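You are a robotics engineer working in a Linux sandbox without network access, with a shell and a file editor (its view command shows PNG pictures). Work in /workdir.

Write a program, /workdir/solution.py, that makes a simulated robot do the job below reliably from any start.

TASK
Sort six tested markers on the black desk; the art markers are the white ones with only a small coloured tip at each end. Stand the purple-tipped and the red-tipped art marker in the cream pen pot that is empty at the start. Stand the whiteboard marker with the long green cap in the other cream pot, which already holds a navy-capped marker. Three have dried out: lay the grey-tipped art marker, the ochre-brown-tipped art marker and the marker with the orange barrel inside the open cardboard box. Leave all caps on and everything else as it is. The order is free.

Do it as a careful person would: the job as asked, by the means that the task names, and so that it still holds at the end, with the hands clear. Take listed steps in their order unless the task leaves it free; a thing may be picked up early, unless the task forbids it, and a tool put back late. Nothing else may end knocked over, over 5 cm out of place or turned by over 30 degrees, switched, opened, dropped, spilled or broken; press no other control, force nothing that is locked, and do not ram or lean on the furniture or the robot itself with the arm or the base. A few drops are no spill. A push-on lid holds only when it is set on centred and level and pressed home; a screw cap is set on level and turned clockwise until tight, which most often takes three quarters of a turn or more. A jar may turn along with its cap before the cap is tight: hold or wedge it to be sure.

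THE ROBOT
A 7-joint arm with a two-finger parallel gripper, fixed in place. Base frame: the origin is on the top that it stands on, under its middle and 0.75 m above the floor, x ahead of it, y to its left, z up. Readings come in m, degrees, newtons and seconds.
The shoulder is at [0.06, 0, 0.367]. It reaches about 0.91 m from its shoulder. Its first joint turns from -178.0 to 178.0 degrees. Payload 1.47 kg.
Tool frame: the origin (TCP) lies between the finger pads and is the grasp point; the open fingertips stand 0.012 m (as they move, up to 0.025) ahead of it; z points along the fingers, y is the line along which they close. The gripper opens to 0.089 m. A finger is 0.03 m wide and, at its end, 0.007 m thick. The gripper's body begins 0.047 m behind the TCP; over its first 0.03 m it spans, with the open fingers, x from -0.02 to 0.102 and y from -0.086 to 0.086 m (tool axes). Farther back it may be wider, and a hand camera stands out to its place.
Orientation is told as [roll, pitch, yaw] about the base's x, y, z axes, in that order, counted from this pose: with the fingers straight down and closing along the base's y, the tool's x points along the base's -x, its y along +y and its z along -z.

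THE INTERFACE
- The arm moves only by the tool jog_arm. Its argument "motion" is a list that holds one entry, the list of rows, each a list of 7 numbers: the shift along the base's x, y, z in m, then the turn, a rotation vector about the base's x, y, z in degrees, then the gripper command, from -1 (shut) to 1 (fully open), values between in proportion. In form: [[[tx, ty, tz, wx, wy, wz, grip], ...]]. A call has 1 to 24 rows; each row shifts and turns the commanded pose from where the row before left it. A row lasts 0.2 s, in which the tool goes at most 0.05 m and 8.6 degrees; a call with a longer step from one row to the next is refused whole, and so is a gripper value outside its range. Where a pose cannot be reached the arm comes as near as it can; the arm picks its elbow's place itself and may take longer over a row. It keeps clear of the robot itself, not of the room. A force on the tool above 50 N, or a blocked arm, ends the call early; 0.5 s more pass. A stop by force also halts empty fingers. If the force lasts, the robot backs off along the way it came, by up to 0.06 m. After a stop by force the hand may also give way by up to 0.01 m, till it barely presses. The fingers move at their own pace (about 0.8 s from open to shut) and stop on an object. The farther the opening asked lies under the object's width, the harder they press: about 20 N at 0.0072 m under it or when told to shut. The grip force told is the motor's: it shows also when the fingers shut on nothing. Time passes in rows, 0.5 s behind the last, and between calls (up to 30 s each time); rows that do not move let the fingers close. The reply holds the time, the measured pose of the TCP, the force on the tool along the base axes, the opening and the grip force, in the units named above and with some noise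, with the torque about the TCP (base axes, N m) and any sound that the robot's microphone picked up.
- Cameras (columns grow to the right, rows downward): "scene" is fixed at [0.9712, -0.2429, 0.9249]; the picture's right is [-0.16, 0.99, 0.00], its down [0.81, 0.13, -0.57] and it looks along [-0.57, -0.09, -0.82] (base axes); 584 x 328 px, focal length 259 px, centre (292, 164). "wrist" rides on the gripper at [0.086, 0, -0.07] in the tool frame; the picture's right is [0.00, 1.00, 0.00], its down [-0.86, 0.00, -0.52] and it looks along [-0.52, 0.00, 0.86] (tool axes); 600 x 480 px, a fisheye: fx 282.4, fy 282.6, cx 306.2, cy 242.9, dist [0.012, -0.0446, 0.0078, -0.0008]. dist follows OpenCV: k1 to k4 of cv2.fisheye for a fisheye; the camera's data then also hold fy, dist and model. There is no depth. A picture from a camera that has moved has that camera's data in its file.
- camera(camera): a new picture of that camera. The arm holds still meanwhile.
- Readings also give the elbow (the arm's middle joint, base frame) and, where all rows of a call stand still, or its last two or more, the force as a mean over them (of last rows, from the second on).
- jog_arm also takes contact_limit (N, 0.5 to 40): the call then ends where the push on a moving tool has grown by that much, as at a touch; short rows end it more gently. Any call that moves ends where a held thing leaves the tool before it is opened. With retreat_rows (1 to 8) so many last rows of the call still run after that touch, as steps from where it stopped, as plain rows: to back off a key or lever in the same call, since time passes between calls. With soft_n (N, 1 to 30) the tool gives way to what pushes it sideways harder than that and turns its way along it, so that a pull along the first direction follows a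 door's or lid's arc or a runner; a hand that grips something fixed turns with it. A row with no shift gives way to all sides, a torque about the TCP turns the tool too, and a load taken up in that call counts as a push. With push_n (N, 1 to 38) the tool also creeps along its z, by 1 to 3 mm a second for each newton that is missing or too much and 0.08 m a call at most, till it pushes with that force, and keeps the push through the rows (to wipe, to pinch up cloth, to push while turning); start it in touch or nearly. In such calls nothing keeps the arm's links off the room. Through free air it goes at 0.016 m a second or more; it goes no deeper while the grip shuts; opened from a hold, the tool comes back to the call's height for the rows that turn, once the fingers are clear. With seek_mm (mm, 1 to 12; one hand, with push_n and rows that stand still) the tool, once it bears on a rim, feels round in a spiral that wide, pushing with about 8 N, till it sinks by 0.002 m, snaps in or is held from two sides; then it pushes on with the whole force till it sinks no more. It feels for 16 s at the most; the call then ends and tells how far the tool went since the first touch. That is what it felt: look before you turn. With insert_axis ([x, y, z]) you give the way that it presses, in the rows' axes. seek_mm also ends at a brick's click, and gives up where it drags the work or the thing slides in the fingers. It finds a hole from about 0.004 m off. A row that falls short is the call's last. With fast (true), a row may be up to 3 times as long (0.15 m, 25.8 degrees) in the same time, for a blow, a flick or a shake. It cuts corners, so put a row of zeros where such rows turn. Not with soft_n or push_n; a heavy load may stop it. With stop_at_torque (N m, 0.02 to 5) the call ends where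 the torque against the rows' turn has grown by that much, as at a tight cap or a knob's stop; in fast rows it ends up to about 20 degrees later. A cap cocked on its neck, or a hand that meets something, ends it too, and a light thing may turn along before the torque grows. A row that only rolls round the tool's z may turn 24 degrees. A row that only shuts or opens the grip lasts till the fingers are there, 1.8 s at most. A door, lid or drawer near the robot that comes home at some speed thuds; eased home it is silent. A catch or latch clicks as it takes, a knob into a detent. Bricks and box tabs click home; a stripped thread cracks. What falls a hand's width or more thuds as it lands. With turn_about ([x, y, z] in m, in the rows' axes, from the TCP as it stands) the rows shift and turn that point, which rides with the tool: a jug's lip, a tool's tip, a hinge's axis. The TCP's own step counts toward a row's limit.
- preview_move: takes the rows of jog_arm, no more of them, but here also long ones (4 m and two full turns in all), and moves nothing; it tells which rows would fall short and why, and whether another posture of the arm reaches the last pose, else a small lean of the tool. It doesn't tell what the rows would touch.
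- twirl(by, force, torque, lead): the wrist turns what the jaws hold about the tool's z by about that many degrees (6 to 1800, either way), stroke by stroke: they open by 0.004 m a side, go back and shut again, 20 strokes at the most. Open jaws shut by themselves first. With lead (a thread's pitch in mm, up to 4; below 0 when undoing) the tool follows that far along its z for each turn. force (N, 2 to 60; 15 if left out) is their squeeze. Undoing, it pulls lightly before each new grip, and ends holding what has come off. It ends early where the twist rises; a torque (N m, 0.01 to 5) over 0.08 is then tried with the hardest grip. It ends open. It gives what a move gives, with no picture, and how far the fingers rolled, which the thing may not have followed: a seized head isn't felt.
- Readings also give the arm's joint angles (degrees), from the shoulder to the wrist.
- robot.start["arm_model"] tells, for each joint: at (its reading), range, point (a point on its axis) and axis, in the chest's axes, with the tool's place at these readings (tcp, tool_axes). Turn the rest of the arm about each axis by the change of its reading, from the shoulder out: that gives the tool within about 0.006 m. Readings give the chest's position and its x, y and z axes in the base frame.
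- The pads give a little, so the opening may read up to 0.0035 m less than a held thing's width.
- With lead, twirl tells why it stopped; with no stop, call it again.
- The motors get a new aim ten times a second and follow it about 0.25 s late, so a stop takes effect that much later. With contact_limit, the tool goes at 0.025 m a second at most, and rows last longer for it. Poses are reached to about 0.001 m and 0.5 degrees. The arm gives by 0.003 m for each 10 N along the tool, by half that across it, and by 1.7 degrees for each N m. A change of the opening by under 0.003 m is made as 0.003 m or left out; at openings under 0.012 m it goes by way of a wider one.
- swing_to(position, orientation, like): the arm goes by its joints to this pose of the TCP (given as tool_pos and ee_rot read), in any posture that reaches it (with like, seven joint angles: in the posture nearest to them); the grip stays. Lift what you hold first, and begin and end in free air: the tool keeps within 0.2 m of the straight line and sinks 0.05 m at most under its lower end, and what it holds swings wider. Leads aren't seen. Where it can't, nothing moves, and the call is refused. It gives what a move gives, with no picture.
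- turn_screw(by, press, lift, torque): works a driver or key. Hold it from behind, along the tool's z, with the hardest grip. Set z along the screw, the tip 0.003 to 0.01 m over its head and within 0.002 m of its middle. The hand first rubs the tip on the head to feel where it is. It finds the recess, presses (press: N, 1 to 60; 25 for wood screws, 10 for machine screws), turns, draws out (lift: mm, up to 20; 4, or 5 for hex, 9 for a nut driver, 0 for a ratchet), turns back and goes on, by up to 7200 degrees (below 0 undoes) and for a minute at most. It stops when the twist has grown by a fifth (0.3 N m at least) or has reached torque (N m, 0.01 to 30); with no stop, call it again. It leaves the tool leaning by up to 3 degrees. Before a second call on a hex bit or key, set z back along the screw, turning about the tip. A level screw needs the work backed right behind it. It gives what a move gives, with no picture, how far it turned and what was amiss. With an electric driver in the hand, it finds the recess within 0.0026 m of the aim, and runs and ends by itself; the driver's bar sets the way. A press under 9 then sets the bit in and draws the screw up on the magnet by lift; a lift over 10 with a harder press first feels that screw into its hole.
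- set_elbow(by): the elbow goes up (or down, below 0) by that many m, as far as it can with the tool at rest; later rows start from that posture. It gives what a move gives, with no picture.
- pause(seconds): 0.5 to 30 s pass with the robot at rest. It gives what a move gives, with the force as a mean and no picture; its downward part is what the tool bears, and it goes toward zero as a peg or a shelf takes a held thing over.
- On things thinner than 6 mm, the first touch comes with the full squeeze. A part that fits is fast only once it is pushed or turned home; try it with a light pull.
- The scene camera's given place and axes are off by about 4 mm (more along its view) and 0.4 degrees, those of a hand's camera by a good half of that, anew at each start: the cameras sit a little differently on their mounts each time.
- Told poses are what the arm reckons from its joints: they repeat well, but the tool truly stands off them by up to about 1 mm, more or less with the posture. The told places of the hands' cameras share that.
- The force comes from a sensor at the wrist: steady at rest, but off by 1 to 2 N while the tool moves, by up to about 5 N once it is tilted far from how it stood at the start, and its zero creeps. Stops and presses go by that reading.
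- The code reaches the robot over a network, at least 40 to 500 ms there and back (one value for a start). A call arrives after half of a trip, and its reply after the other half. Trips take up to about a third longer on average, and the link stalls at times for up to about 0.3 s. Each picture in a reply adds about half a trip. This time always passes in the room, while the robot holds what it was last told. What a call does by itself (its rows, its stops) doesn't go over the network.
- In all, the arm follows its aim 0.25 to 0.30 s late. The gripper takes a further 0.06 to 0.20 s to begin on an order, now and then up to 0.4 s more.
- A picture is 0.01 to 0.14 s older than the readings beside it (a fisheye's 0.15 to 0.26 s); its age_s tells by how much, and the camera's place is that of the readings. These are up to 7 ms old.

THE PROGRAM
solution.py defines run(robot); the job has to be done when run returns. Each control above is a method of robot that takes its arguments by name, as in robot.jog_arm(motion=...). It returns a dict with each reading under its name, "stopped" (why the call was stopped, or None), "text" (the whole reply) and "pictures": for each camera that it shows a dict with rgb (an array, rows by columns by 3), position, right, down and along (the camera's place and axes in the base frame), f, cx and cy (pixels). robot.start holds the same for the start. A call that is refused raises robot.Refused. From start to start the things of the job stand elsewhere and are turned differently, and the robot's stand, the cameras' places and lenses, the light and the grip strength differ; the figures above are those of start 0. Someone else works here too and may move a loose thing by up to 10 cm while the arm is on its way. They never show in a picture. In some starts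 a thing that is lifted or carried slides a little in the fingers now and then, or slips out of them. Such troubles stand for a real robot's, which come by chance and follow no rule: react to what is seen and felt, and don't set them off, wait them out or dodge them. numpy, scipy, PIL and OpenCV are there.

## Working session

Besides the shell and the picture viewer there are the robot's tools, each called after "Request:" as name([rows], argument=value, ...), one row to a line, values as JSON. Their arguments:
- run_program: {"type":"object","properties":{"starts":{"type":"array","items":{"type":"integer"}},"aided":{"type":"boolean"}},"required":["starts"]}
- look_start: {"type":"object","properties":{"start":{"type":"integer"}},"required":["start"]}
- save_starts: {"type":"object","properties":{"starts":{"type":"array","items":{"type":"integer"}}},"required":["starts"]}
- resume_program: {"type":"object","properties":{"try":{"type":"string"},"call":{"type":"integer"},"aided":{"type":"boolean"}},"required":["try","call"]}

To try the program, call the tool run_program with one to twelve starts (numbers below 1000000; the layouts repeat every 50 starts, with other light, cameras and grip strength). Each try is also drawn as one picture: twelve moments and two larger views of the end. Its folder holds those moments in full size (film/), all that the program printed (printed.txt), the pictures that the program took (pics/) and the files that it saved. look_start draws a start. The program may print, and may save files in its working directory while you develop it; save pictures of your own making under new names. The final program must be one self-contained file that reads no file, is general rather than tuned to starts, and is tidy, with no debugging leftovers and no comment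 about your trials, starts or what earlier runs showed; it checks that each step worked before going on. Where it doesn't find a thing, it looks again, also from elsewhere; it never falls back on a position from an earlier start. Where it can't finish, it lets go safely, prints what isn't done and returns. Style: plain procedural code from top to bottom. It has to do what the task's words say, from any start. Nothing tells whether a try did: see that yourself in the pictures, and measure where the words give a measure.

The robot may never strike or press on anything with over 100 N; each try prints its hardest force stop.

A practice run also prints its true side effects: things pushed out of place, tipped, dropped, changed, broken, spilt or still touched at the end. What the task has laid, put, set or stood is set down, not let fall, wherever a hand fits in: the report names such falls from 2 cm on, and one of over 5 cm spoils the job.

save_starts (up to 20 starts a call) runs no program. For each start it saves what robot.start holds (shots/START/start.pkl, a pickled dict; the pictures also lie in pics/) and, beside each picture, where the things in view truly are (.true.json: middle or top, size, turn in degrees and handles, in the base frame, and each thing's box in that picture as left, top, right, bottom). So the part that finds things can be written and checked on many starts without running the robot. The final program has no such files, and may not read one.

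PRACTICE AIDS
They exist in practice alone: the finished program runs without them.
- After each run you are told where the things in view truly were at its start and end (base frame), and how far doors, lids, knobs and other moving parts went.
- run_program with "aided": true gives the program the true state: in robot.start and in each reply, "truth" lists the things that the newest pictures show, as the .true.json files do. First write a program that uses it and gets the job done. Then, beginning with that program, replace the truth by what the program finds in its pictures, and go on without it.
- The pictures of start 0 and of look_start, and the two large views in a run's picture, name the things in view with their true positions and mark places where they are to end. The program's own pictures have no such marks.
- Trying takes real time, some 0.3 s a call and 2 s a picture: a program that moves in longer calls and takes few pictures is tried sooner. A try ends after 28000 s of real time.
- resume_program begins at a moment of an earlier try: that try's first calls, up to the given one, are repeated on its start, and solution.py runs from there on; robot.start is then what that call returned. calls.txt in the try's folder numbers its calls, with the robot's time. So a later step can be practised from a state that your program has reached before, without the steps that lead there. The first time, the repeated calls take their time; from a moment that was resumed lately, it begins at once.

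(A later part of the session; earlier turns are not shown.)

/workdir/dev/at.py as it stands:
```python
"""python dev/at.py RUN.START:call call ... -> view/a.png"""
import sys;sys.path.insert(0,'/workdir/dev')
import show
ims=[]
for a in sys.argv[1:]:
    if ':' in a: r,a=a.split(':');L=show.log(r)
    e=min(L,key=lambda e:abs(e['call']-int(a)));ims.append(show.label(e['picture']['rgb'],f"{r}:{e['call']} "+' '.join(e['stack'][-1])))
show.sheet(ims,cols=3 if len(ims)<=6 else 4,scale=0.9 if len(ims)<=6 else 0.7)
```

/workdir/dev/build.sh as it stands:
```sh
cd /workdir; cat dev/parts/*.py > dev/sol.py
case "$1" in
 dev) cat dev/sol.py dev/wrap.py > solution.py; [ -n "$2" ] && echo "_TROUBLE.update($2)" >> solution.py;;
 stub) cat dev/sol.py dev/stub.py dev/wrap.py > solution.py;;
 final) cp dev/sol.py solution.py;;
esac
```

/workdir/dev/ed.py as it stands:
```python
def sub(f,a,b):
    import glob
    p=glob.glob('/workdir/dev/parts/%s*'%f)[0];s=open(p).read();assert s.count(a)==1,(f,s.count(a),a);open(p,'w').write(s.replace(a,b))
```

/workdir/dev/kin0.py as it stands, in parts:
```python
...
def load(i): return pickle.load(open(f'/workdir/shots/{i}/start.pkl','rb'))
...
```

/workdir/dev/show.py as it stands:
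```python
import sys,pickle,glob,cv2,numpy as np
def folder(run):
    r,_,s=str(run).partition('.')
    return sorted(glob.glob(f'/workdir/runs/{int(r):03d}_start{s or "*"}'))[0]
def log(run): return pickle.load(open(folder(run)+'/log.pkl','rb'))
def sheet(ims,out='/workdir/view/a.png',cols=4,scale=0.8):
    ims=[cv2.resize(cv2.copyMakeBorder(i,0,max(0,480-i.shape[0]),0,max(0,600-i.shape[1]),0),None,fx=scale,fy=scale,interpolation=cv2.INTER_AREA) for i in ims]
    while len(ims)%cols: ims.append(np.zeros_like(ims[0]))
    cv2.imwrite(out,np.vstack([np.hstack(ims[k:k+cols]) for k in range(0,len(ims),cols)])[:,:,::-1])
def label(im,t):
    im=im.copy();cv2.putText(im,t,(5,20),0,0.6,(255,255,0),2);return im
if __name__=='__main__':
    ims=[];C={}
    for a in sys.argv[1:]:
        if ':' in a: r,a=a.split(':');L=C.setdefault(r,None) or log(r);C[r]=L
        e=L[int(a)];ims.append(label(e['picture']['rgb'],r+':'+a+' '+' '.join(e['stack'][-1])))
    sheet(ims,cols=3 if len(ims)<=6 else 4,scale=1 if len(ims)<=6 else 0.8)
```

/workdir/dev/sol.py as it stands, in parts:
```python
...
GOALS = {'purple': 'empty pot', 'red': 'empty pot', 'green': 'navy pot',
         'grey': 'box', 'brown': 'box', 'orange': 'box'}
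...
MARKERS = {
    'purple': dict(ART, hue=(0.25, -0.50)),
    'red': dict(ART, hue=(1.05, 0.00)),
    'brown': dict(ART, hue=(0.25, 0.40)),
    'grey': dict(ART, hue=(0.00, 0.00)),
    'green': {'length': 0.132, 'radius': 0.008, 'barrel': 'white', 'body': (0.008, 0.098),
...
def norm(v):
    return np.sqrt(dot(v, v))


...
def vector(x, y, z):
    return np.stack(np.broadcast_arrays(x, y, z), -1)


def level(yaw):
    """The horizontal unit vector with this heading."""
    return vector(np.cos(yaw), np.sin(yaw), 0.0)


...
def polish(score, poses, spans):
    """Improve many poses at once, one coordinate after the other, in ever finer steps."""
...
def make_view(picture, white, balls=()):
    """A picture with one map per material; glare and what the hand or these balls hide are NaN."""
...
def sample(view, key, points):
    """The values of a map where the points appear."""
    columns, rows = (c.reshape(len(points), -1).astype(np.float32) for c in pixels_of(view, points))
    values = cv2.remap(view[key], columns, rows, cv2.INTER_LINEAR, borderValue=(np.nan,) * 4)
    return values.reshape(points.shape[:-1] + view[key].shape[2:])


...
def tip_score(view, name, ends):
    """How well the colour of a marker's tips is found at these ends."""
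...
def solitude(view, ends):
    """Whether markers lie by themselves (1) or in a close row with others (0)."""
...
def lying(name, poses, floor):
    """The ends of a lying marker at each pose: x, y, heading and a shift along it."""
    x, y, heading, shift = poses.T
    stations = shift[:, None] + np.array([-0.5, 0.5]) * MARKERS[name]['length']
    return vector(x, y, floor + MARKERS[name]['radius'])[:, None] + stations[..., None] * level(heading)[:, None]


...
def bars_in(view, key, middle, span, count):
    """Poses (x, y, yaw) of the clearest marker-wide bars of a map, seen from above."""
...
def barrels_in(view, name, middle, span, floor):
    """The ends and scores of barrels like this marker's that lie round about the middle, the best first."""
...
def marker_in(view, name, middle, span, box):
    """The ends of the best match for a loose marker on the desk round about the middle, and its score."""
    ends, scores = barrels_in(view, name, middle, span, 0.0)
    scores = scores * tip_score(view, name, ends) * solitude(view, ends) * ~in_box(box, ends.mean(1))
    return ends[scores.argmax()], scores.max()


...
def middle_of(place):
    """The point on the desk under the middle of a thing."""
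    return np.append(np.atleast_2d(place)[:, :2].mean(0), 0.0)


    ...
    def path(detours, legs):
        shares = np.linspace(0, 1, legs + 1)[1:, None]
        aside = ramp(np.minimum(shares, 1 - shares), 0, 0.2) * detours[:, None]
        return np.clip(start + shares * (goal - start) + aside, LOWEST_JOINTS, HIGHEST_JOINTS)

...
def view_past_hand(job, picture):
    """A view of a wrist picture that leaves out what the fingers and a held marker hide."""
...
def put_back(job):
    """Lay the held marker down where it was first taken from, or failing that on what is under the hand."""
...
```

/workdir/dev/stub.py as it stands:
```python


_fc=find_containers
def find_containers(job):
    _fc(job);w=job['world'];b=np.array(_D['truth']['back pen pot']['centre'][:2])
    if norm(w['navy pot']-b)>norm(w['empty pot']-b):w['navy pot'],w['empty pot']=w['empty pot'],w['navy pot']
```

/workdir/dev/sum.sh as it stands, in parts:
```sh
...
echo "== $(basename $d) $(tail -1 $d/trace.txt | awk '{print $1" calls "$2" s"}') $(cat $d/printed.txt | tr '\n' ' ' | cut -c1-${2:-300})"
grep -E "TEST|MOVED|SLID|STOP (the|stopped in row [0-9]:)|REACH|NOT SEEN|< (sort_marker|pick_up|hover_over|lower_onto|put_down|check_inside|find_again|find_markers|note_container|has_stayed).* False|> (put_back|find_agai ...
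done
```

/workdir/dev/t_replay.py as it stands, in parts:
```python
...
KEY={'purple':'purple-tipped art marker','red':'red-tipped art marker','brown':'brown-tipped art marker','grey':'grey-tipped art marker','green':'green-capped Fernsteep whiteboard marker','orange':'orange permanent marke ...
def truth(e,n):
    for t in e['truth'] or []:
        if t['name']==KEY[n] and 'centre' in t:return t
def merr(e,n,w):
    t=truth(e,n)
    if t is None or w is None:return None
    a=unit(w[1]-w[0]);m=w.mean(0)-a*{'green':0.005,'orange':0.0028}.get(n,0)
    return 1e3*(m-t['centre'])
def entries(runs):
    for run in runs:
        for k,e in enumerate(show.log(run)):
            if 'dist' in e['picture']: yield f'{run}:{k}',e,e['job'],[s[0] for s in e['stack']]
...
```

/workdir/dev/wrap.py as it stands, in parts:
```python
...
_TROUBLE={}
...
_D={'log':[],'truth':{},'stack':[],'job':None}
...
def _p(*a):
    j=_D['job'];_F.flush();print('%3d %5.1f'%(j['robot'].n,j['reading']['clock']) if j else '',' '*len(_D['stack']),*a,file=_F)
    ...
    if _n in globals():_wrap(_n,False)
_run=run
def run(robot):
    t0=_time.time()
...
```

View /workdir/view/a.png

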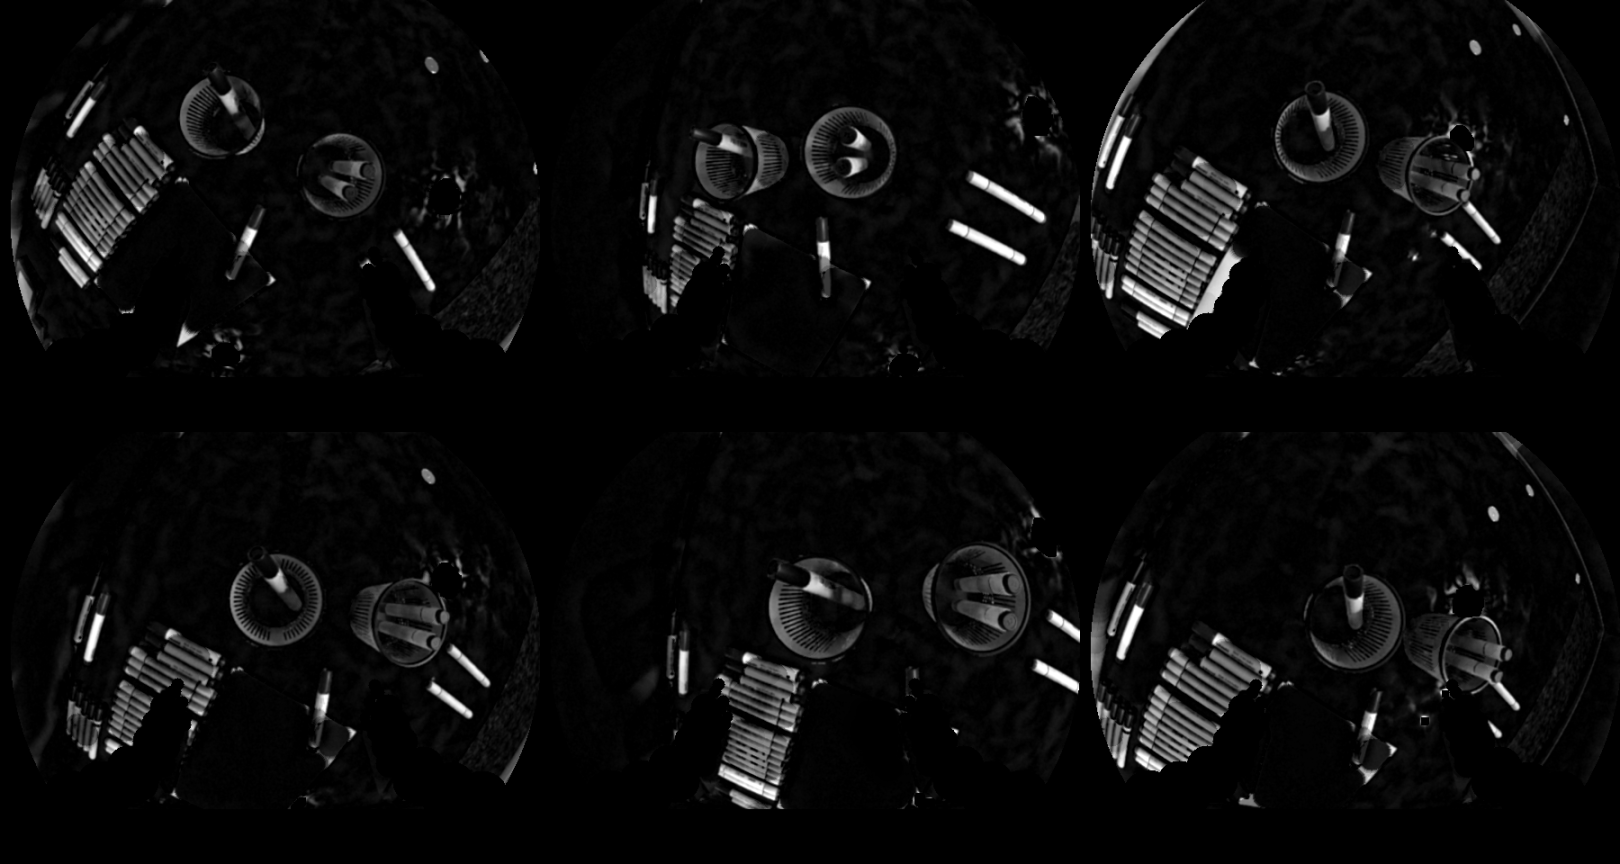

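```bash
cd /workdir; python - <<'E'
import sys; sys.path.insert(0,'dev')
from ed import sub
sub('1', '''def pixels_of(view, points):''', '''def without_paper(view):
    """The view with broad white areas taken out, so that a barrel shows on paper by its shaded flanks."""
    size = int(0.035 * view['f'] / view['position'][2]) | 1
    sheet = cv2.morphologyEx(np.nan_to_num(view['white'], nan=1.1), cv2.MORPH_OPEN, np.ones((size, size)))
    return dict(view, white=(view['white'] - sheet) * (1 + 2 * sheet))


def pixels_of(view, points):''')
sub('2', '''def barrels_in(view, name, middle, span, floor):
    """The ends and scores of barrels like this marker's that lie round about the middle, the best first."""
    bars = bars_in(view, MARKERS[name]['barrel'], middle, span, int(120 * span))
''', '''def barrels_in(view, name, middle, span, floor):
    """The ends and scores of barrels like this marker's that lie round about the middle, the best first."""
    bars = bars_in(view, MARKERS[name]['barrel'], middle, span, int(200 * span))
''')
sub('2', '''    seeds = seeds[np.arange(len(seeds)), scores.argmax(1)][np.argsort(-scores.max(1))[:24]]
    poses, scores = polish(score, seeds, [0.003, 0.003, 0.06, 0.005])
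''', '''    seeds = seeds[np.arange(len(seeds)), scores.argmax(1)]
    promise = scores.max(1) * (0.5 + solitude(view, lying(name, seeds, floor)))
    poses, scores = polish(score, seeds[np.argsort(-promise)[:24]], [0.003, 0.003, 0.06, 0.005])
''')
sub('6', '''    for name in job['loose'] - set(names):
        note_marker''', '''    view = without_paper(view)
    for name in job['loose'] - set(names):
        note_marker''')
E
sh dev/build.sh dev
python - <<'E'
import sys;sys.path.insert(0,'/workdir/dev')
from t_replay import *
import json,glob
for s in (0,1,2,11,27):
    T=json.load(open(glob.glob(f'/workdir/shots/{s}/**/*scene.true.json',recursive=True)[0]))
    T=T if isinstance(T,list) else T['things']
    print(s,[(t['name'][:28],t.get('centre',t.get('top')),t.get('size'),t.get('yaw')) for t in T if any(k in t['name'] for k in('paper','sheet','desk','pad'))], [(k,[t['centre'][:2] for t in T if t['name']==KEY[k]]) for k in KEY])
for tag,e,job,st in entries(['15.152']):
    if not 140<=e['call']<=190 or truth(e,'green') is None:continue
    v=without_paper(view_past_hand(job,e['picture']));c=np.array(truth(e,'green')['centre'])
    w,s=marker_in(v,'green',c+[0.05,0.03,0],0.3,job['world']['box']);print('%.2f %s'%(s,merr(e,'green',w)[:2]),end='; ')
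E
```

```text
Traceback (most recent call last):
  File "<stdin>", line 7, in <module>
KeyError: 'centre'
```

```bash
cd /workdir; python - <<'E'
import sys;sys.path.insert(0,'/workdir/dev')
from t_replay import *
import json,glob
for s in (0,1,2,11,27):
    T=json.load(open(glob.glob(f'/workdir/shots/{s}/**/*scene.true.json',recursive=True)[0]))
    T=T if isinstance(T,list) else T['things']
    print(s,[(t['name'][:28],t.get('centre',t.get('top')),t.get('size'),t.get('yaw')) for t in T if any(k in t['name'] for k in('paper','sheet','desk','pad'))], [(k,[np.round(t['centre'][:2],2).tolist() for t in T if t['name']==KEY[k] and 'centre' in t]) for k in KEY])
for tag,e,job,st in entries(['15.152']):
    if not 140<=e['call']<=190 or truth(e,'green') is None:continue
    v=without_paper(view_past_hand(job,e['picture']));c=np.array(truth(e,'green')['centre'])
    w,s=marker_in(v,'green',c+[0.05,0.03,0],0.3,job['world']['box']);print('%.2f %s'%(s,merr(e,'green',w)[:2]),end='; ')
E
```

```text
0 [] [('purple', [[0.43, -0.33]]), ('red', [[0.38, -0.46]]), ('brown', [[0.53, -0.49]]), ('grey', [[0.58, -0.54]]), ('green', [[0.5, -0.39]]), ('orange', [[0.38, -0.27]]), ('empty pot', [[0.71, -0.44]]), ('navy pot', [[0.77, -0.23]]), ('box', [])]
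1 [] [('purple', [[0.54, 0.07]]), ('red', [[0.59, -0.06]]), ('brown', [[0.72, 0.03]]), ('grey', [[0.79, 0.03]]), ('green', [[0.63, 0.08]]), ('orange', [[0.46, 0.08]]), ('empty pot', [[0.81, 0.24]]), ('navy pot', [[0.71, 0.38]]), ('box', [])]
2 [] [('purple', [[0.64, 0.07]]), ('red', [[0.69, -0.06]]), ('brown', [[0.82, 0.03]]), ('grey', [[0.89, 0.03]]), ('green', [[0.73, 0.08]]), ('orange', [[0.56, 0.08]]), ('empty pot', [[0.86, 0.25]]), ('navy pot', [[0.81, 0.38]]), ('box', [[0.28, 0.1]])]
11 [] [('purple', [[0.51, 0.23]]), ('red', [[0.46, 0.36]]), ('brown', [[0.33, 0.27]]), ('grey', [[0.26, 0.27]]), ('green', [[0.42, 0.22]]), ('orange', [[0.59, 0.22]]), ('empty pot', [[0.29, 0.07]]), ('navy pot', [[0.34, -0.08]]), ('box', [])]
27 [] [('purple', [[0.33, 0.43]]), ('red', [[0.46, 0.38]]), ('brown', [[0.49, 0.53]]), ('grey', [[0.54, 0.58]]), ('green', [[0.39, 0.5]]), ('orange', [[0.27, 0.38]]), ('empty pot', [[0.42, 0.71]]), ('navy pot', [[0.23, 0.77]]), ('box', [])]
0.49 [0.5 0.7]; 0.88 [-0.4 -0.1]; 0.87 [0.1 0.7]; 0.76 [ 0.3 -0.2]; 0.80 [1.6 0.3]; 0.00 [ 195.7 -189.8]; 0.73 [ 0.8 -0.3]; 0.87 [1.2 0.5]; 0.69 [-0.6  0.4]; 0.85 [1.8 0.3]; 0.85 [1.9 1.7]; 0.87 [ 0.4 -0. ]; 0.79 [2.2 1. ]; 
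```

```bash
cd /workdir; python - <<'E'
s=open('dev/wrap.py').read()
s=s.replace("_run=run\n","""_put_down=put_down
def put_down(job,goal):
    n=job['held'];R=job['robot']
    if _TROUBLE.get('paper') and n not in R.moved:
        R.moved.add(n);best=(0,)
        for e in _D['log']:
            if e['stack'][-2:][0][0]=='find_markers':
                g=np.arange(-1,1,0.004);top=np.nan_to_num(sample(make_view(e['picture'],job['white']),'white',vector(g,g[:,None],0.0)))
                top[norm(vector(g,g[:,None],0.0)-middle_of(job['world']['empty pot']))>0.4]=0
                d=cv2.distanceTransform(cv2.erode((top>0.75*np.percentile(top[top>0.3],80)).astype(np.uint8),np.ones((2,2))),cv2.DIST_L2,5);r,c=np.unravel_index(d.argmax(),d.shape)
                best=max(best,(d.max(),g[c],g[r]))
        old,w=job['picked at'][n].copy(),job['world'][n].copy();job['picked at'][n]=np.array([best[1],best[2],old[2]+R.rng.uniform(-0.6,0.6)]);_p('TESTPAPER',n,best)
        put_back(job);job['picked at'][n]=old;job['world'][n]=w;return False
    return _put_down(job,goal)
_run=run
""")
open('dev/wrap.py','w').write(s)
E
sh dev/build.sh dev "paper=1"; python -c "import solution"
```

```text
(no output)
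```

Request:
run_program(starts=[201,211], aided=true)

```text
start 201: the program ran to its end; ended at 818 s after 488 calls; force stops 0; side effects: none; picture: runs/016_start201/film.png
truly, at the start (base frame, m): purple-tipped art marker middle [0.54, 0.07, 0.007], turned 0.0 degrees; front pen pot middle [0.807, 0.238, 0.057], turned 161.0 degrees; green-capped Fernsteep whiteboard marker middle [0.63, 0.082, 0.008], turned 0.0 degrees; back pen pot middle [0.707, 0.378, 0.057], turned 20.0 degrees; brown-tipped art marker middle [0.72, 0.03, 0.007], turned 0.0 degrees; cardboard box top [0.288, 0.007, 0.003], turned -161.0 degrees; orange permanent marker middle [0.46, 0.082, 0.008], turned 0.0 degrees; grey-tipped art marker middle [0.79, 0.03, 0.007], turned 0.0 degrees; red-tipped art marker middle [0.59, -0.06, 0.007], turned 90.0 degrees; chisel end cap middle [0.338, 0.4, 0.007], turned -176.0 degrees; black-capped Inkwold whiteboard marker middle [0.267, 0.446, 0.008], turned 4.0 degrees; navy-capped Dolmiska whiteboard marker middle [0.285, 0.448, 0.008], turned 4.0 degrees; chisel end cap middle [0.354, 0.4, 0.007], turned -176.0 degrees; chisel end cap middle [0.386, 0.401, 0.007], turned -177.0 degrees; teal-tipped art marker middle [0.333, 0.46, 0.007], turned 4.0 degrees; chisel end cap middle [0.402, 0.401, 0.007], turned -178.0 degrees
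truly, at the end (base frame, m): purple-tipped art marker middle [0.795, 0.248, 0.08], turned 106.0 degrees; front pen pot middle [0.807, 0.238, 0.057], turned 161.0 degrees; green-capped Fernsteep whiteboard marker middle [0.703, 0.397, 0.064], turned 6.0 degrees; back pen pot middle [0.707, 0.378, 0.057], turned 20.0 degrees; brown-tipped art marker middle [0.28, 0.032, 0.011], turned -70.0 degrees; cardboard box top [0.288, 0.007, 0.003], turned -161.0 degrees; orange permanent marker middle [0.29, 0.019, 0.012], turned 110.0 degrees; grey-tipped art marker middle [0.302, -0.014, 0.011], turned 108.0 degrees; red-tipped art marker middle [0.816, 0.236, 0.079], turned -72.0 degrees; fine end cap middle [0.336, 0.053, 0.011], turned -70.0 degrees; chisel end cap middle [0.359, 0.004, 0.011], turned -72.0 degrees; cardboard box middle [0.288, 0.007, 0.023], turned -161.0 degrees; marker cap middle [0.233, -0.002, 0.012], turned 110.0 degrees; chisel end cap middle [0.224, 0.011, 0.011], turned 110.0 degrees; fine end cap middle [0.245, -0.033, 0.011], turned 108.0 degrees; spare paper sheet middle [0.454, 0.275, 0.0], its own corners [[0.303, 0.174, 0.0], [0.6, 0.167, 0.0], [0.604, 0.377, 0.0], [0.308, 0.384, 0.0]], 100% lying open
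cpu 106 real 961

start 211: the program ran to its end; ended at 1249 s after 683 calls; force stops 0; side effects: none; picture: runs/016_start211/film.png
truly, at the start (base frame, m): purple-tipped art marker middle [0.51, 0.23, 0.007], turned 180.0 degrees; front pen pot middle [0.291, 0.073, 0.057], turned 49.0 degrees; green-capped Fernsteep whiteboard marker middle [0.42, 0.217, 0.008], turned 180.0 degrees; back pen pot middle [0.342, -0.078, 0.057], turned -160.0 degrees; brown-tipped art marker middle [0.33, 0.27, 0.007], turned 180.0 degrees; cardboard box top [0.81, 0.29, 0.003], turned 4.0 degrees; orange permanent marker middle [0.59, 0.217, 0.008], turned 180.0 degrees; grey-tipped art marker middle [0.26, 0.27, 0.007], turned 180.0 degrees; red-tipped art marker middle [0.46, 0.36, 0.007], turned -90.0 degrees; marker cap middle [0.319, -0.103, 0.118], turned 180.0 degrees; navy-capped Dolmiska whiteboard marker middle [0.327, -0.078, 0.066], turned 180.0 degrees; chisel end cap middle [0.504, -0.101, 0.007], turned 1.0 degrees; chisel end cap middle [0.52, -0.1, 0.007], turned 1.0 degrees; marker cap middle [0.42, 0.164, 0.008], turned 180.0 degrees; chisel end cap middle [0.536, -0.1, 0.007], turned 1.0 degrees; fine end cap middle [0.51, 0.17, 0.007], turned 180.0 degrees
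truly, at the end (base frame, m): purple-tipped art marker middle [0.629, 0.096, 0.008], turned -111.0 degrees; front pen pot middle [0.291, 0.073, 0.057], turned 49.0 degrees; green-capped Fernsteep whiteboard marker middle [0.347, -0.081, 0.064], turned 119.0 degrees; back pen pot middle [0.342, -0.078, 0.057], turned -160.0 degrees; brown-tipped art marker middle [0.604, 0.076, 0.008], turned 71.0 degrees; cardboard box top [0.81, 0.29, 0.003], turned 4.0 degrees; orange permanent marker middle [0.568, 0.034, 0.008], turned 65.0 degrees; grey-tipped art marker middle [0.571, 0.007, 0.008], turned -112.0 degrees; red-tipped art marker middle [0.589, 0.062, 0.008], turned 69.0 degrees; fine end cap middle [0.686, 0.075, 0.008], turned -111.0 degrees; chisel end cap middle [0.661, 0.056, 0.008], turned -109.0 degrees; chisel end cap middle [0.645, 0.041, 0.008], turned -111.0 degrees; fine end cap middle [0.627, -0.016, 0.008], turned -112.0 degrees; paper sheet middle [0.609, 0.025, 0.001], its own corners [[0.755, 0.133, 0.0], [0.458, 0.127, 0.002], [0.463, -0.083, 0.002], [0.759, -0.077, 0.001]], 100% lying open; spare paper sheet middle [0.606, 0.028, 0.0], its own corners [[0.755, 0.133, 0.0], [0.458, 0.133, 0.0], [0.458, -0.077, 0.0], [0.755, -0.077, 0.0]], 100% lying open; chisel end cap middle [0.573, 0.117, 0.008], turned 69.0 degrees
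Not done: the purple marker was not seen in the empty pot.
Not done: the red marker was not seen in the empty pot.
Not done: the grey marker was not seen in the box.
Not done: the brown marker was not seen in the box.
Not done: the orange marker was not seen in the box.
cpu 187 real 1756
```

```bash
cd /workdir; for s in 201 211; do grep -E "TEST|note_marker.*False|< (hover_over|pick_up|find_again|plan_grip|lower_onto)" runs/016_start$s/trace.txt | sed 's/  */ /g' | cut -c1-130 | head -48; done
```

```text
 19 20.3 < note_marker grey False 0.49 
 23 26.7 < plan_grip orange box (-1, [0.274, 0.072], 1.695) 
 28 36.7 < hover_over orange True 
 33 50.6 < pick_up orange True 
 33 50.6 TESTPAPER orange (np.float32(23.0), np.float64(0.5040000000000013), np.float64(0.2640000000000011))
 43 69.4 < lower_onto desk True 
 47 73.4 < find_again orange True 
 47 73.4 < plan_grip orange box (-1, [0.27, 0.07], 1.632) 
 51 81.4 < note_marker orange False 0.44 ERR mm [ -9.7 -14.1 0. ] yaw -2.3 tilt 90/90
 51 81.4 < hover_over orange False 
 51 81.4 < pick_up orange False 
 55 86.6 < note_marker orange False 0.62 ERR mm [ -9.7 -14.1 0. ] yaw -2.3 tilt 90/90
 58 90.0 < find_again orange True 
 58 90.0 < plan_grip purple empty pot (-1, [0.71, 0.025], 0.138) 
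 62 97.6 < hover_over purple True 
 67 111.2 < pick_up purple True 
 67 111.2 TESTPAPER purple (np.float32(23.0), np.float64(0.5040000000000013), np.float64(0.2640000000000011))
 81 134.9 < lower_onto desk True 
 86 140.5 < find_again purple True 
 86 140.5 < plan_grip red empty pot (1, [0.664, 0.022], 0.152) 
 90 148.4 < hover_over red True 
 95 162.0 < pick_up red True 
 95 162.0 TESTPAPER red (np.float32(23.0), np.float64(0.5040000000000013), np.float64(0.2640000000000011))
109 186.0 < lower_onto desk True 
114 191.3 < note_marker red False 0.00 ERR mm [ 117.8 -339.2 -0.7] yaw -58.7 tilt 90/90
117 195.2 < note_marker red False 0.00 ERR mm [ 117.8 -339.2 -0.7] yaw -58.7 tilt 90/90
120 199.1 < note_marker red False 0.00 ERR mm [ 117.8 -339.2 -0.7] yaw -58.7 tilt 90/90
133 213.6 < find_again red True 
133 213.6 < plan_grip red empty pot (-1, [0.45, 0.016], 8.501) 
137 221.7 < hover_over red True 
142 235.4 < pick_up red True 
156 262.6 < lower_onto empty pot True 
161 268.5 < plan_grip purple empty pot (-1, [0.533, 0.019], 0.636) 
166 277.2 < hover_over purple True 
171 290.9 < pick_up purple True 
189 324.8 < lower_onto empty pot True 
194 331.1 < plan_grip green navy pot (1, [0.629, 0.017], 0.498) 
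199 341.5 < hover_over green True 
204 355.5 < pick_up green True 
204 355.5 TESTPAPER green (np.float32(23.0), np.float64(0.5040000000000013), np.float64(0.2640000000000011))
214 373.1 < lower_onto desk True 
218 377.0 < find_again green True 
218 377.0 < plan_grip green navy pot (1, [0.537, 0.018], 9.990) 
222 384.8 < hover_over green True 
227 399.3 < pick_up green True 
240 424.0 < lower_onto navy pot True 
244 428.3 < plan_grip brown box (-1, [0.268, 0.072], 1.593) 
248 434.5 < hover_over brown True 
 19 26.9 < note_marker grey False 0.59 
 22 31.8 < plan_grip orange box (1, [0.468, 0.061], 2.235) 
 28 47.1 < hover_over orange True 
 33 62.8 < pick_up orange True 
 33 62.8 TESTPAPER orange (np.float32(25.787598), np.float64(0.5800000000000014), np.float64(0.03200000000000092))
 46 91.8 < lower_onto desk True 
 50 96.6 < find_again orange True 
 50 96.6 < plan_grip orange box (-1, [0.45, 0.065], 2.094) 
 54 106.0 < note_marker orange False 0.43 ERR mm [-2. 4.8 0. ] yaw -3.5 tilt 90/90
 54 106.0 < hover_over orange False 
 54 106.0 < pick_up orange False 
 58 112.2 < find_again orange True 
 58 112.2 < plan_grip grey box (1, [0.442, 0.064], 2.051) 
 65 129.6 < hover_over grey True 
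 70 145.3 < pick_up grey True 
 70 145.3 TESTPAPER grey (np.float32(25.787598), np.float64(0.5800000000000014), np.float64(0.03200000000000092))
 81 168.9 < lower_onto desk True 
 86 177.2 < note_marker grey False 0.46 ERR mm [-310.2 265.1 -0.7] yaw -70.3 tilt 90/90
 89 181.3 < note_marker grey False 0.44 ERR mm [-310.2 265.1 -0.7] yaw -70.3 tilt 90/90
 92 186.2 < note_marker grey False 0.39 ERR mm [-310.2 265.1 -0.7] yaw -70.3 tilt 90/90
106 207.6 < find_again grey True 
106 207.6 < plan_grip brown box (1, [0.447, 0.067], 2.023) 
110 217.5 < hover_over brown True 
115 233.2 < pick_up brown True 
115 233.2 TESTPAPER brown (np.float32(25.787598), np.float64(0.5800000000000014), np.float64(0.03200000000000092))
128 263.6 < lower_onto desk True 
132 268.5 < note_marker brown False 0.26 ERR mm [-270.5 198.9 -0.7] yaw -70.4 tilt 90/90
135 272.9 < note_marker brown False 0.00 ERR mm [-270.5 198.9 -0.7] yaw -70.4 tilt 90/90
138 277.4 < note_marker brown False 0.19 ERR mm [-270.5 198.9 -0.7] yaw -70.4 tilt 90/90
152 298.0 < find_again brown True 
152 298.0 < plan_grip green navy pot (1, [0.715, 0.017], 1.658) 
156 307.1 < hover_over green True 
161 323.5 < pick_up green True 
161 323.5 TESTPAPER green (np.float32(25.787598), np.float64(0.5800000000000014), np.float64(0.03200000000000092))
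175 351.3 < lower_onto desk True 
180 358.1 < note_marker green False 0.00 ERR mm [-129. 236.8 -1. ] yaw -69.1 tilt 90/90
183 362.5 < note_marker green False 0.00 ERR mm [-129. 236.8 -1. ] yaw -69.1 tilt 90/90
186 367.7 < note_marker green False 0.00 ERR mm [-129. 236.8 -1. ] yaw -69.1 tilt 90/90
201 391.9 < note_marker green False 0.00 ERR mm [-129. 236.8 -1. ] yaw -69.1 tilt 90/90
204 396.7 < note_marker green False 0.00 ERR mm [-129. 236.8 -1. ] yaw -69.1 tilt 90/90
207 401.3 < note_marker green False 0.00 ERR mm [-129. 236.8 -1. ] yaw -69.1 tilt 90/90
210 406.0 < note_marker green False 0.22 ERR mm [-129. 236.8 -1. ] yaw -69.1 tilt 90/90
214 412.8 < note_marker green False 0.00 ERR mm [-129. 236.8 -1. ] yaw -69.1 tilt 90/90
218 419.8 < note_marker green False 0.00 ERR mm [-129. 236.8 -1. ] yaw -69.1 tilt 90/90
221 424.3 < find_again green True 
221 424.3 < plan_grip green navy pot (-1, [0.45, 0.028], 48.152) 
224 432.1 < find_again green True 
224 432.1 < plan_grip purple empty pot (1, [0.689, 0.026], 0.083) 
```

```bash
cd /workdir; python dev/at.py 16.201:19 51 16.211:54 86 132 221
```

```text
(no output)
```

View /workdir/view/a.png

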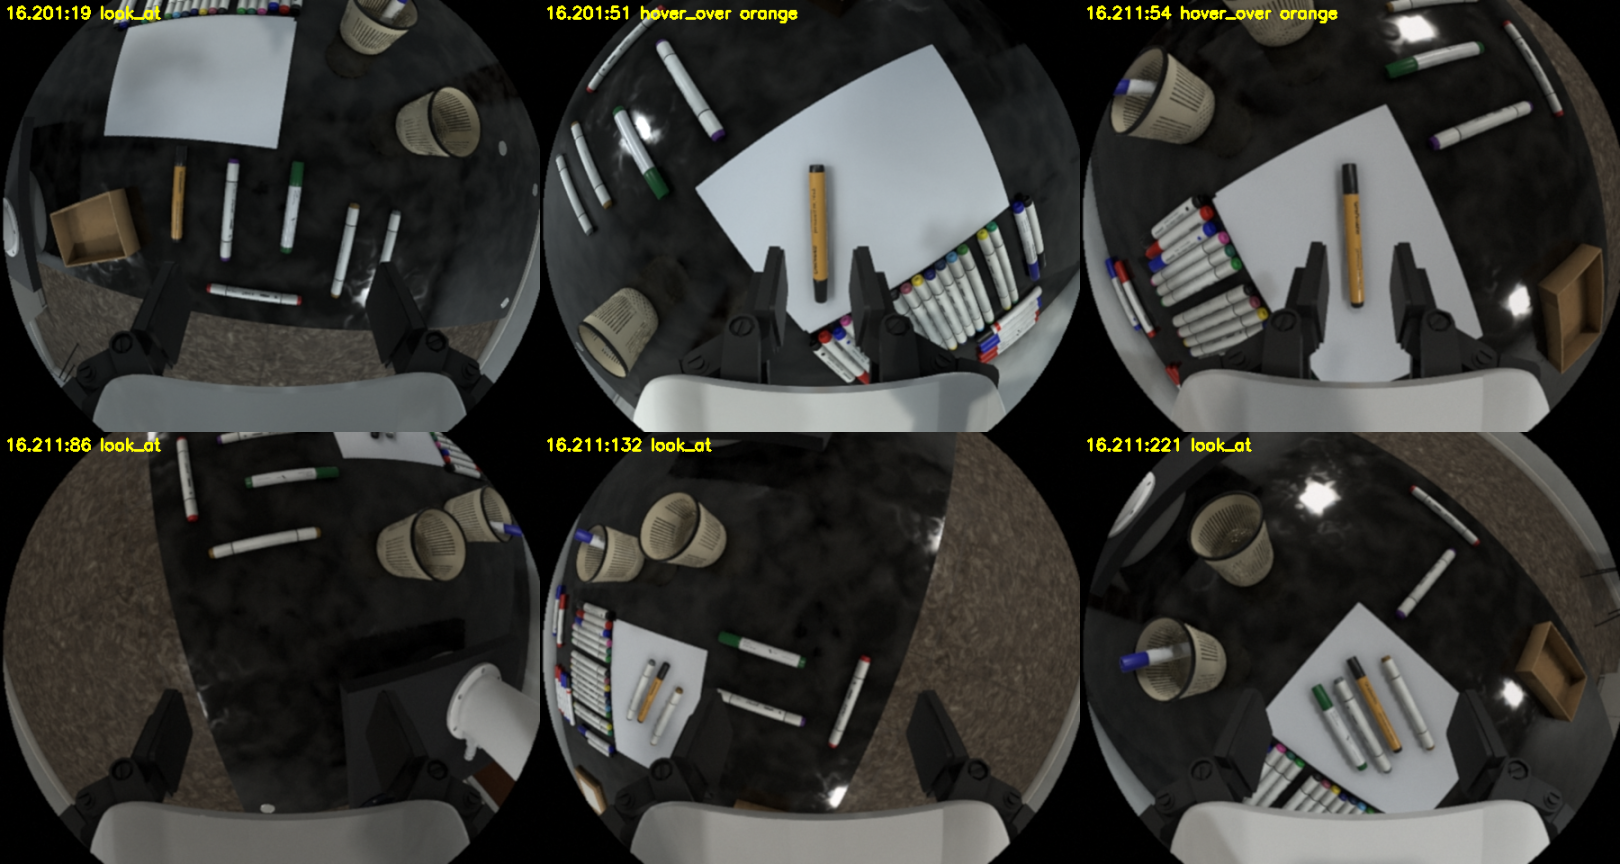

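```bash
cd /workdir; cat > dev/t_paper.py <<'E'
import sys;sys.path.insert(0,'/workdir/dev')
from t_replay import *
def true_ends(e,n):
    t=truth(e,n);a=level(np.radians(t['yaw']+90));return np.array(t['centre']),a
ims=[]
for tag,e,job,st in entries(sys.argv[1:]):
    if not('hover_over' in st or 'find_markers' in st):continue
    v0=view_past_hand(job,e['picture']);v=without_paper(v0);out=[]
    for n in GOALS:
        t=truth(e,n)
        if t is None or not 0.0076<t['centre'][2]-(0.0007 if n in('green','orange') else 0)<0.0095:continue
        c=np.array(t['centre'])
        if norm(c[:2]-v['position'][:2])>0.22 or 'hover_over' in st and e['stack'][-1][-1]!=n:continue
        ends,s=barrels_in(v,n,c,0.14,0.0);d=np.array([norm(merr(e,n,w)[:2]) for w in ends]);k=np.argmax(s*(d<14))
        out.append('%s d%.0f b%.2f t%.2f s%.2f'%(n,d[k],s[k],tip_score(v,n,ends)[k],solitude(v,ends)[k]))
    if out:
        print(e['call'],st[-1][:5],' | '.join(out))
        if 'hover_over' in st:ims.append(np.repeat((np.nan_to_num(v['white']).clip(0,1)*255).astype(np.uint8)[...,None],3,2))
show.sheet(ims[:6],cols=3,scale=0.8)
E
python dev/t_paper.py 16.201 | head -50
```

```text
86 look_ purple d3 b0.83 t0.99 s1.00
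120 look_ purple d2 b0.74 t0.71 s1.00
133 look_ purple d1 b0.87 t1.00 s1.00 | red d2 b0.72 t1.00 s1.00
137 hover red d2 b0.70 t1.00 s1.00
166 hover purple d2 b0.62 t1.00 s1.00
218 look_ green d2 b0.90 t1.00 s1.00
222 hover green d2 b0.84 t1.00 s1.00
273 look_ brown d12 b0.76 t0.00 s1.00
289 look_ brown d1 b0.88 t1.00 s1.00
293 hover brown d1 b0.72 t1.00 s1.00
364 look_ grey d1 b0.79 t1.00 s1.00
372 look_ grey d0 b0.77 t1.00 s1.00
375 look_ grey d2 b0.80 t1.00 s1.00
383 look_ grey d0 b0.72 t1.00 s1.00
386 look_ grey d2 b0.78 t1.00 s1.00
389 look_ grey d1 b0.72 t1.00 s1.00
392 look_ grey d0 b0.78 t1.00 s1.00
400 look_ grey d0 b0.77 t1.00 s1.00
403 look_ grey d3 b0.80 t1.00 s1.00
412 look_ grey d2 b0.83 t1.00 s1.00
415 look_ grey d0 b0.83 t1.00 s1.00
418 look_ grey d13 b0.46 t1.00 s1.00
432 look_ grey d3 b0.76 t1.00 s1.00
436 hover grey d2 b0.77 t1.00 s1.00
```

View /workdir/view/a.png

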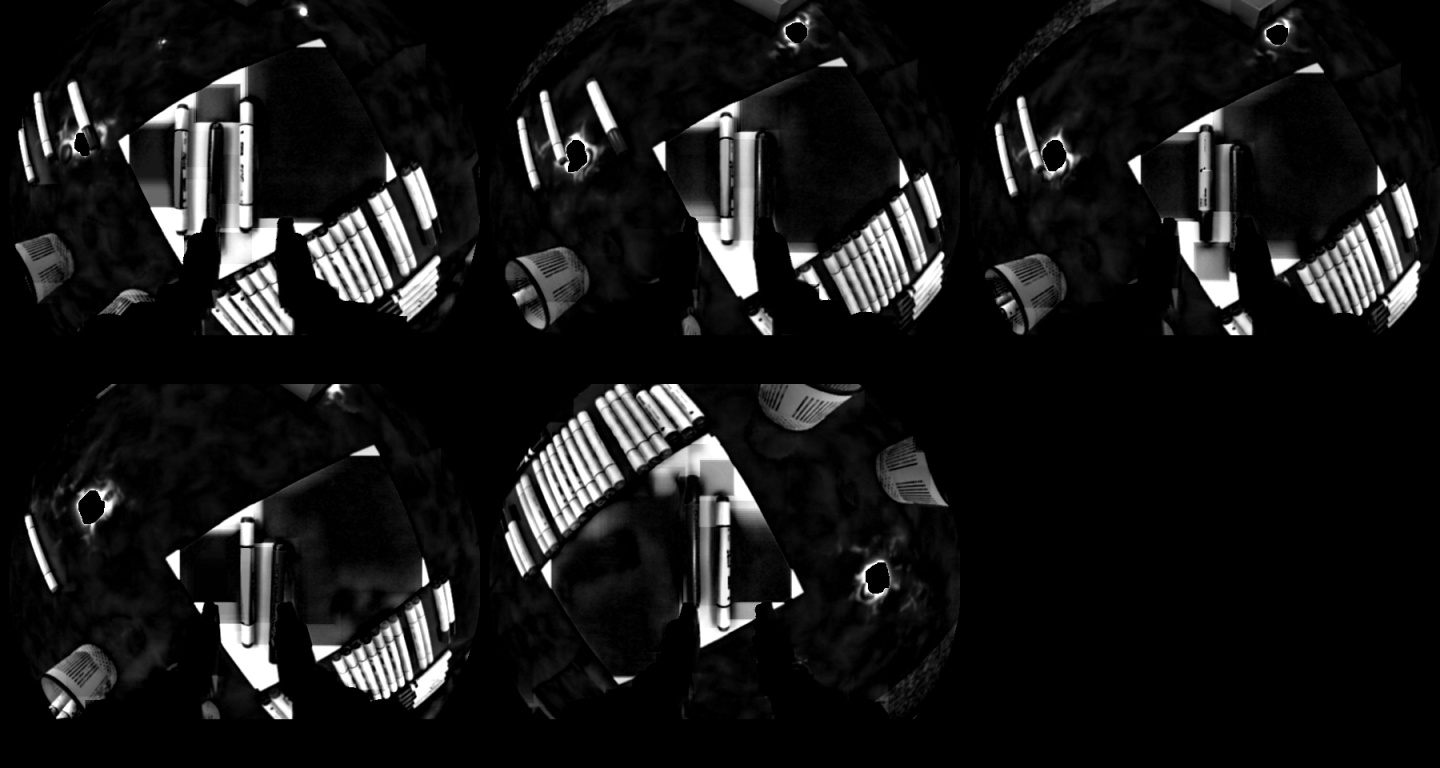

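```bash
cd /workdir; sed -i 's/0.0076<t/0.0069<t/' dev/t_paper.py; python dev/t_paper.py 16.201 | grep -o "^[0-9]* ....\|orange d[^|]*" | grep -B1 orange | grep -v "^--" | paste - - | head -12;  grep -E "TEST|note_marker (grey|orange)|< (hover_over|pick_up|find_again|plan_grip|lower_onto)" runs/016_start201/trace.txt | sed 's/  */ /g' | cut -c1-130 | awk '$1>=340 && $1<=440'
```

```text
19 look	orange d3 b0.79 t0.80 s1.00
28 hove	orange d1 b0.86 t0.81 s1.00
51 hove	orange d1 b0.86 t0.69 s0.73
55 look	orange d1 b0.85 t0.72 s1.00
58 look	orange d1 b0.93 t0.66 s1.00
86 look	orange d3 b0.92 t0.77 s1.00
133 look	orange d2 b0.93 t0.71 s0.00
289 look	orange d2 b0.93 t0.68 s1.00
364 look	orange d1 b0.88 t0.66 s1.00
368 hove	orange d2 b0.86 t0.73 s0.38
372 look	orange d1 b0.85 t0.68 s1.00
375 look	orange d2 b0.93 t0.67 s1.00
343 594.7 < pick_up grey True 
343 594.7 TESTPAPER grey (np.float32(23.0), np.float64(0.5040000000000013), np.float64(0.2640000000000011))
353 612.6 < lower_onto desk True 
357 617.1 < note_marker grey False 0.49 ERR mm [ 207.1 -214.3 -0.7] yaw 30.1 tilt 90/90
360 620.4 < note_marker grey True 0.66 ERR mm [-6.8 3.5 -0.7] yaw 1.0 tilt 90/90
360 620.4 < find_again grey True 
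360 620.4 < plan_grip grey box (1, [0.388, 0.045], 31.550) 
364 627.2 < note_marker grey True 0.79 ERR mm [-0.9 -0.1 -0.7] yaw -0.7 tilt 90/90
364 627.2 < find_again grey True 
364 627.2 < plan_grip orange box (-1, [0.323, 0.07], 2.957) 
368 633.6 < note_marker orange False 0.27 ERR mm [-12.2 -12.8 0. ] yaw 0.3 tilt 90/90
368 633.6 < hover_over orange False 
368 633.6 < pick_up orange False 
372 637.6 < note_marker grey True 0.77 ERR mm [ 0.2 -0.2 -0.7] yaw -1.4 tilt 90/90
372 637.6 < note_marker orange False 0.57 ERR mm [-12.2 -12.8 0. ] yaw 0.3 tilt 90/90
375 640.6 < note_marker grey True 0.80 ERR mm [-1.5 1.5 -0.7] yaw -0.7 tilt 90/90
375 640.6 < note_marker orange True 0.63 ERR mm [-10.4 -13.4 0. ] yaw -0.6 tilt 90/90
375 640.6 < find_again orange True 
375 640.6 < plan_grip orange box (-1, [0.364, 0.085], 7.746) 
379 647.1 < note_marker orange False 0.13 ERR mm [-10.4 -13.4 0. ] yaw -0.6 tilt 90/90
379 647.1 < hover_over orange False 
379 647.1 < pick_up orange False 
383 651.8 < note_marker grey True 0.72 ERR mm [ 0.2 0.4 -0.7] yaw -1.4 tilt 90/90
383 651.8 < note_marker orange False 0.62 ERR mm [-10.4 -13.4 0. ] yaw -0.6 tilt 90/90
386 655.5 < note_marker grey True 0.80 ERR mm [-9.6 24.5 -0.7] yaw 0.3 tilt 90/90
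386 655.5 < note_marker orange True 0.65 ERR mm [-10.1 -13.6 0. ] yaw -0.7 tilt 90/90
386 655.5 < find_again orange True 
386 655.5 < plan_grip grey box (1, [0.374, 0.106], 106.384) 
389 661.0 < note_marker grey True 0.79 ERR mm [-11.1 22. -0.7] yaw -0.0 tilt 90/90
389 661.0 < find_again grey True 
389 661.0 < plan_grip grey box (1, [0.365, 0.106], 107.284) 
392 665.4 < note_marker grey True 0.78 ERR mm [-0. 0.3 -0.7] yaw -1.2 tilt 90/90
392 665.4 < find_again grey True 
392 665.4 < plan_grip orange box (-1, [0.351, 0.076], 4.819) 
396 672.3 < note_marker orange False 0.27 ERR mm [-10.1 -13.6 0. ] yaw -0.7 tilt 90/90
396 672.3 < hover_over orange False 
396 672.3 < pick_up orange False 
400 677.2 < note_marker grey True 0.77 ERR mm [-0. -0.4 -0.7] yaw -1.6 tilt 90/90
400 677.2 < note_marker orange False 0.56 ERR mm [-10.1 -13.6 0. ] yaw -0.7 tilt 90/90
403 680.8 < note_marker grey True 0.80 ERR mm [-1.9 2. -0.7] yaw -0.7 tilt 90/90
403 680.8 < note_marker orange True 0.64 ERR mm [-10.3 -13.4 0. ] yaw -0.4 tilt 90/90
403 680.8 < find_again orange True 
403 680.8 < plan_grip orange box (1, [0.33, 0.057], 9.625) 
408 690.6 < note_marker orange True 0.74 ERR mm [ -7.5 -16.5 0. ] yaw -1.0 tilt 90/90
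408 690.6 < hover_over orange True 
408 690.6 < pick_up orange False 
412 694.7 < note_marker grey True 0.83 ERR mm [ 1.8 -0.5 -0.7] yaw -0.1 tilt 90/90
412 694.7 < note_marker orange False 0.58 ERR mm [ -7.5 -16.5 0. ] yaw -1.0 tilt 90/90
415 697.2 < note_marker grey True 0.83 ERR mm [-0.3 0.1 -0.7] yaw -0.0 tilt 90/90
415 697.2 < note_marker orange False 0.60 ERR mm [ -7.5 -16.5 0. ] yaw -1.0 tilt 90/90
418 701.1 < note_marker orange False 0.50 ERR mm [ -7.5 -16.5 0. ] yaw -1.0 tilt 90/90
432 718.0 < note_marker grey True 0.76 ERR mm [ 1.7 -0.3 -0.7] yaw -0.6 tilt 90/90
432 718.0 < note_marker orange True 0.75 ERR mm [ -7.9 -14.6 0. ] yaw -0.4 tilt 90/90
432 718.0 < find_again orange True 
432 718.0 < plan_grip grey box (1, [0.309, 0.054], 9.840) 
436 725.6 < note_marker orange True 0.91 ERR mm [ -8.1 -15.6 0. ] yaw 0.1 tilt 90/90
436 725.6 < note_marker grey True 0.77 ERR mm [ 1.4 -0.9 -0.7] yaw -0.2 tilt 90/90
436 725.6 < hover_over grey True 
```

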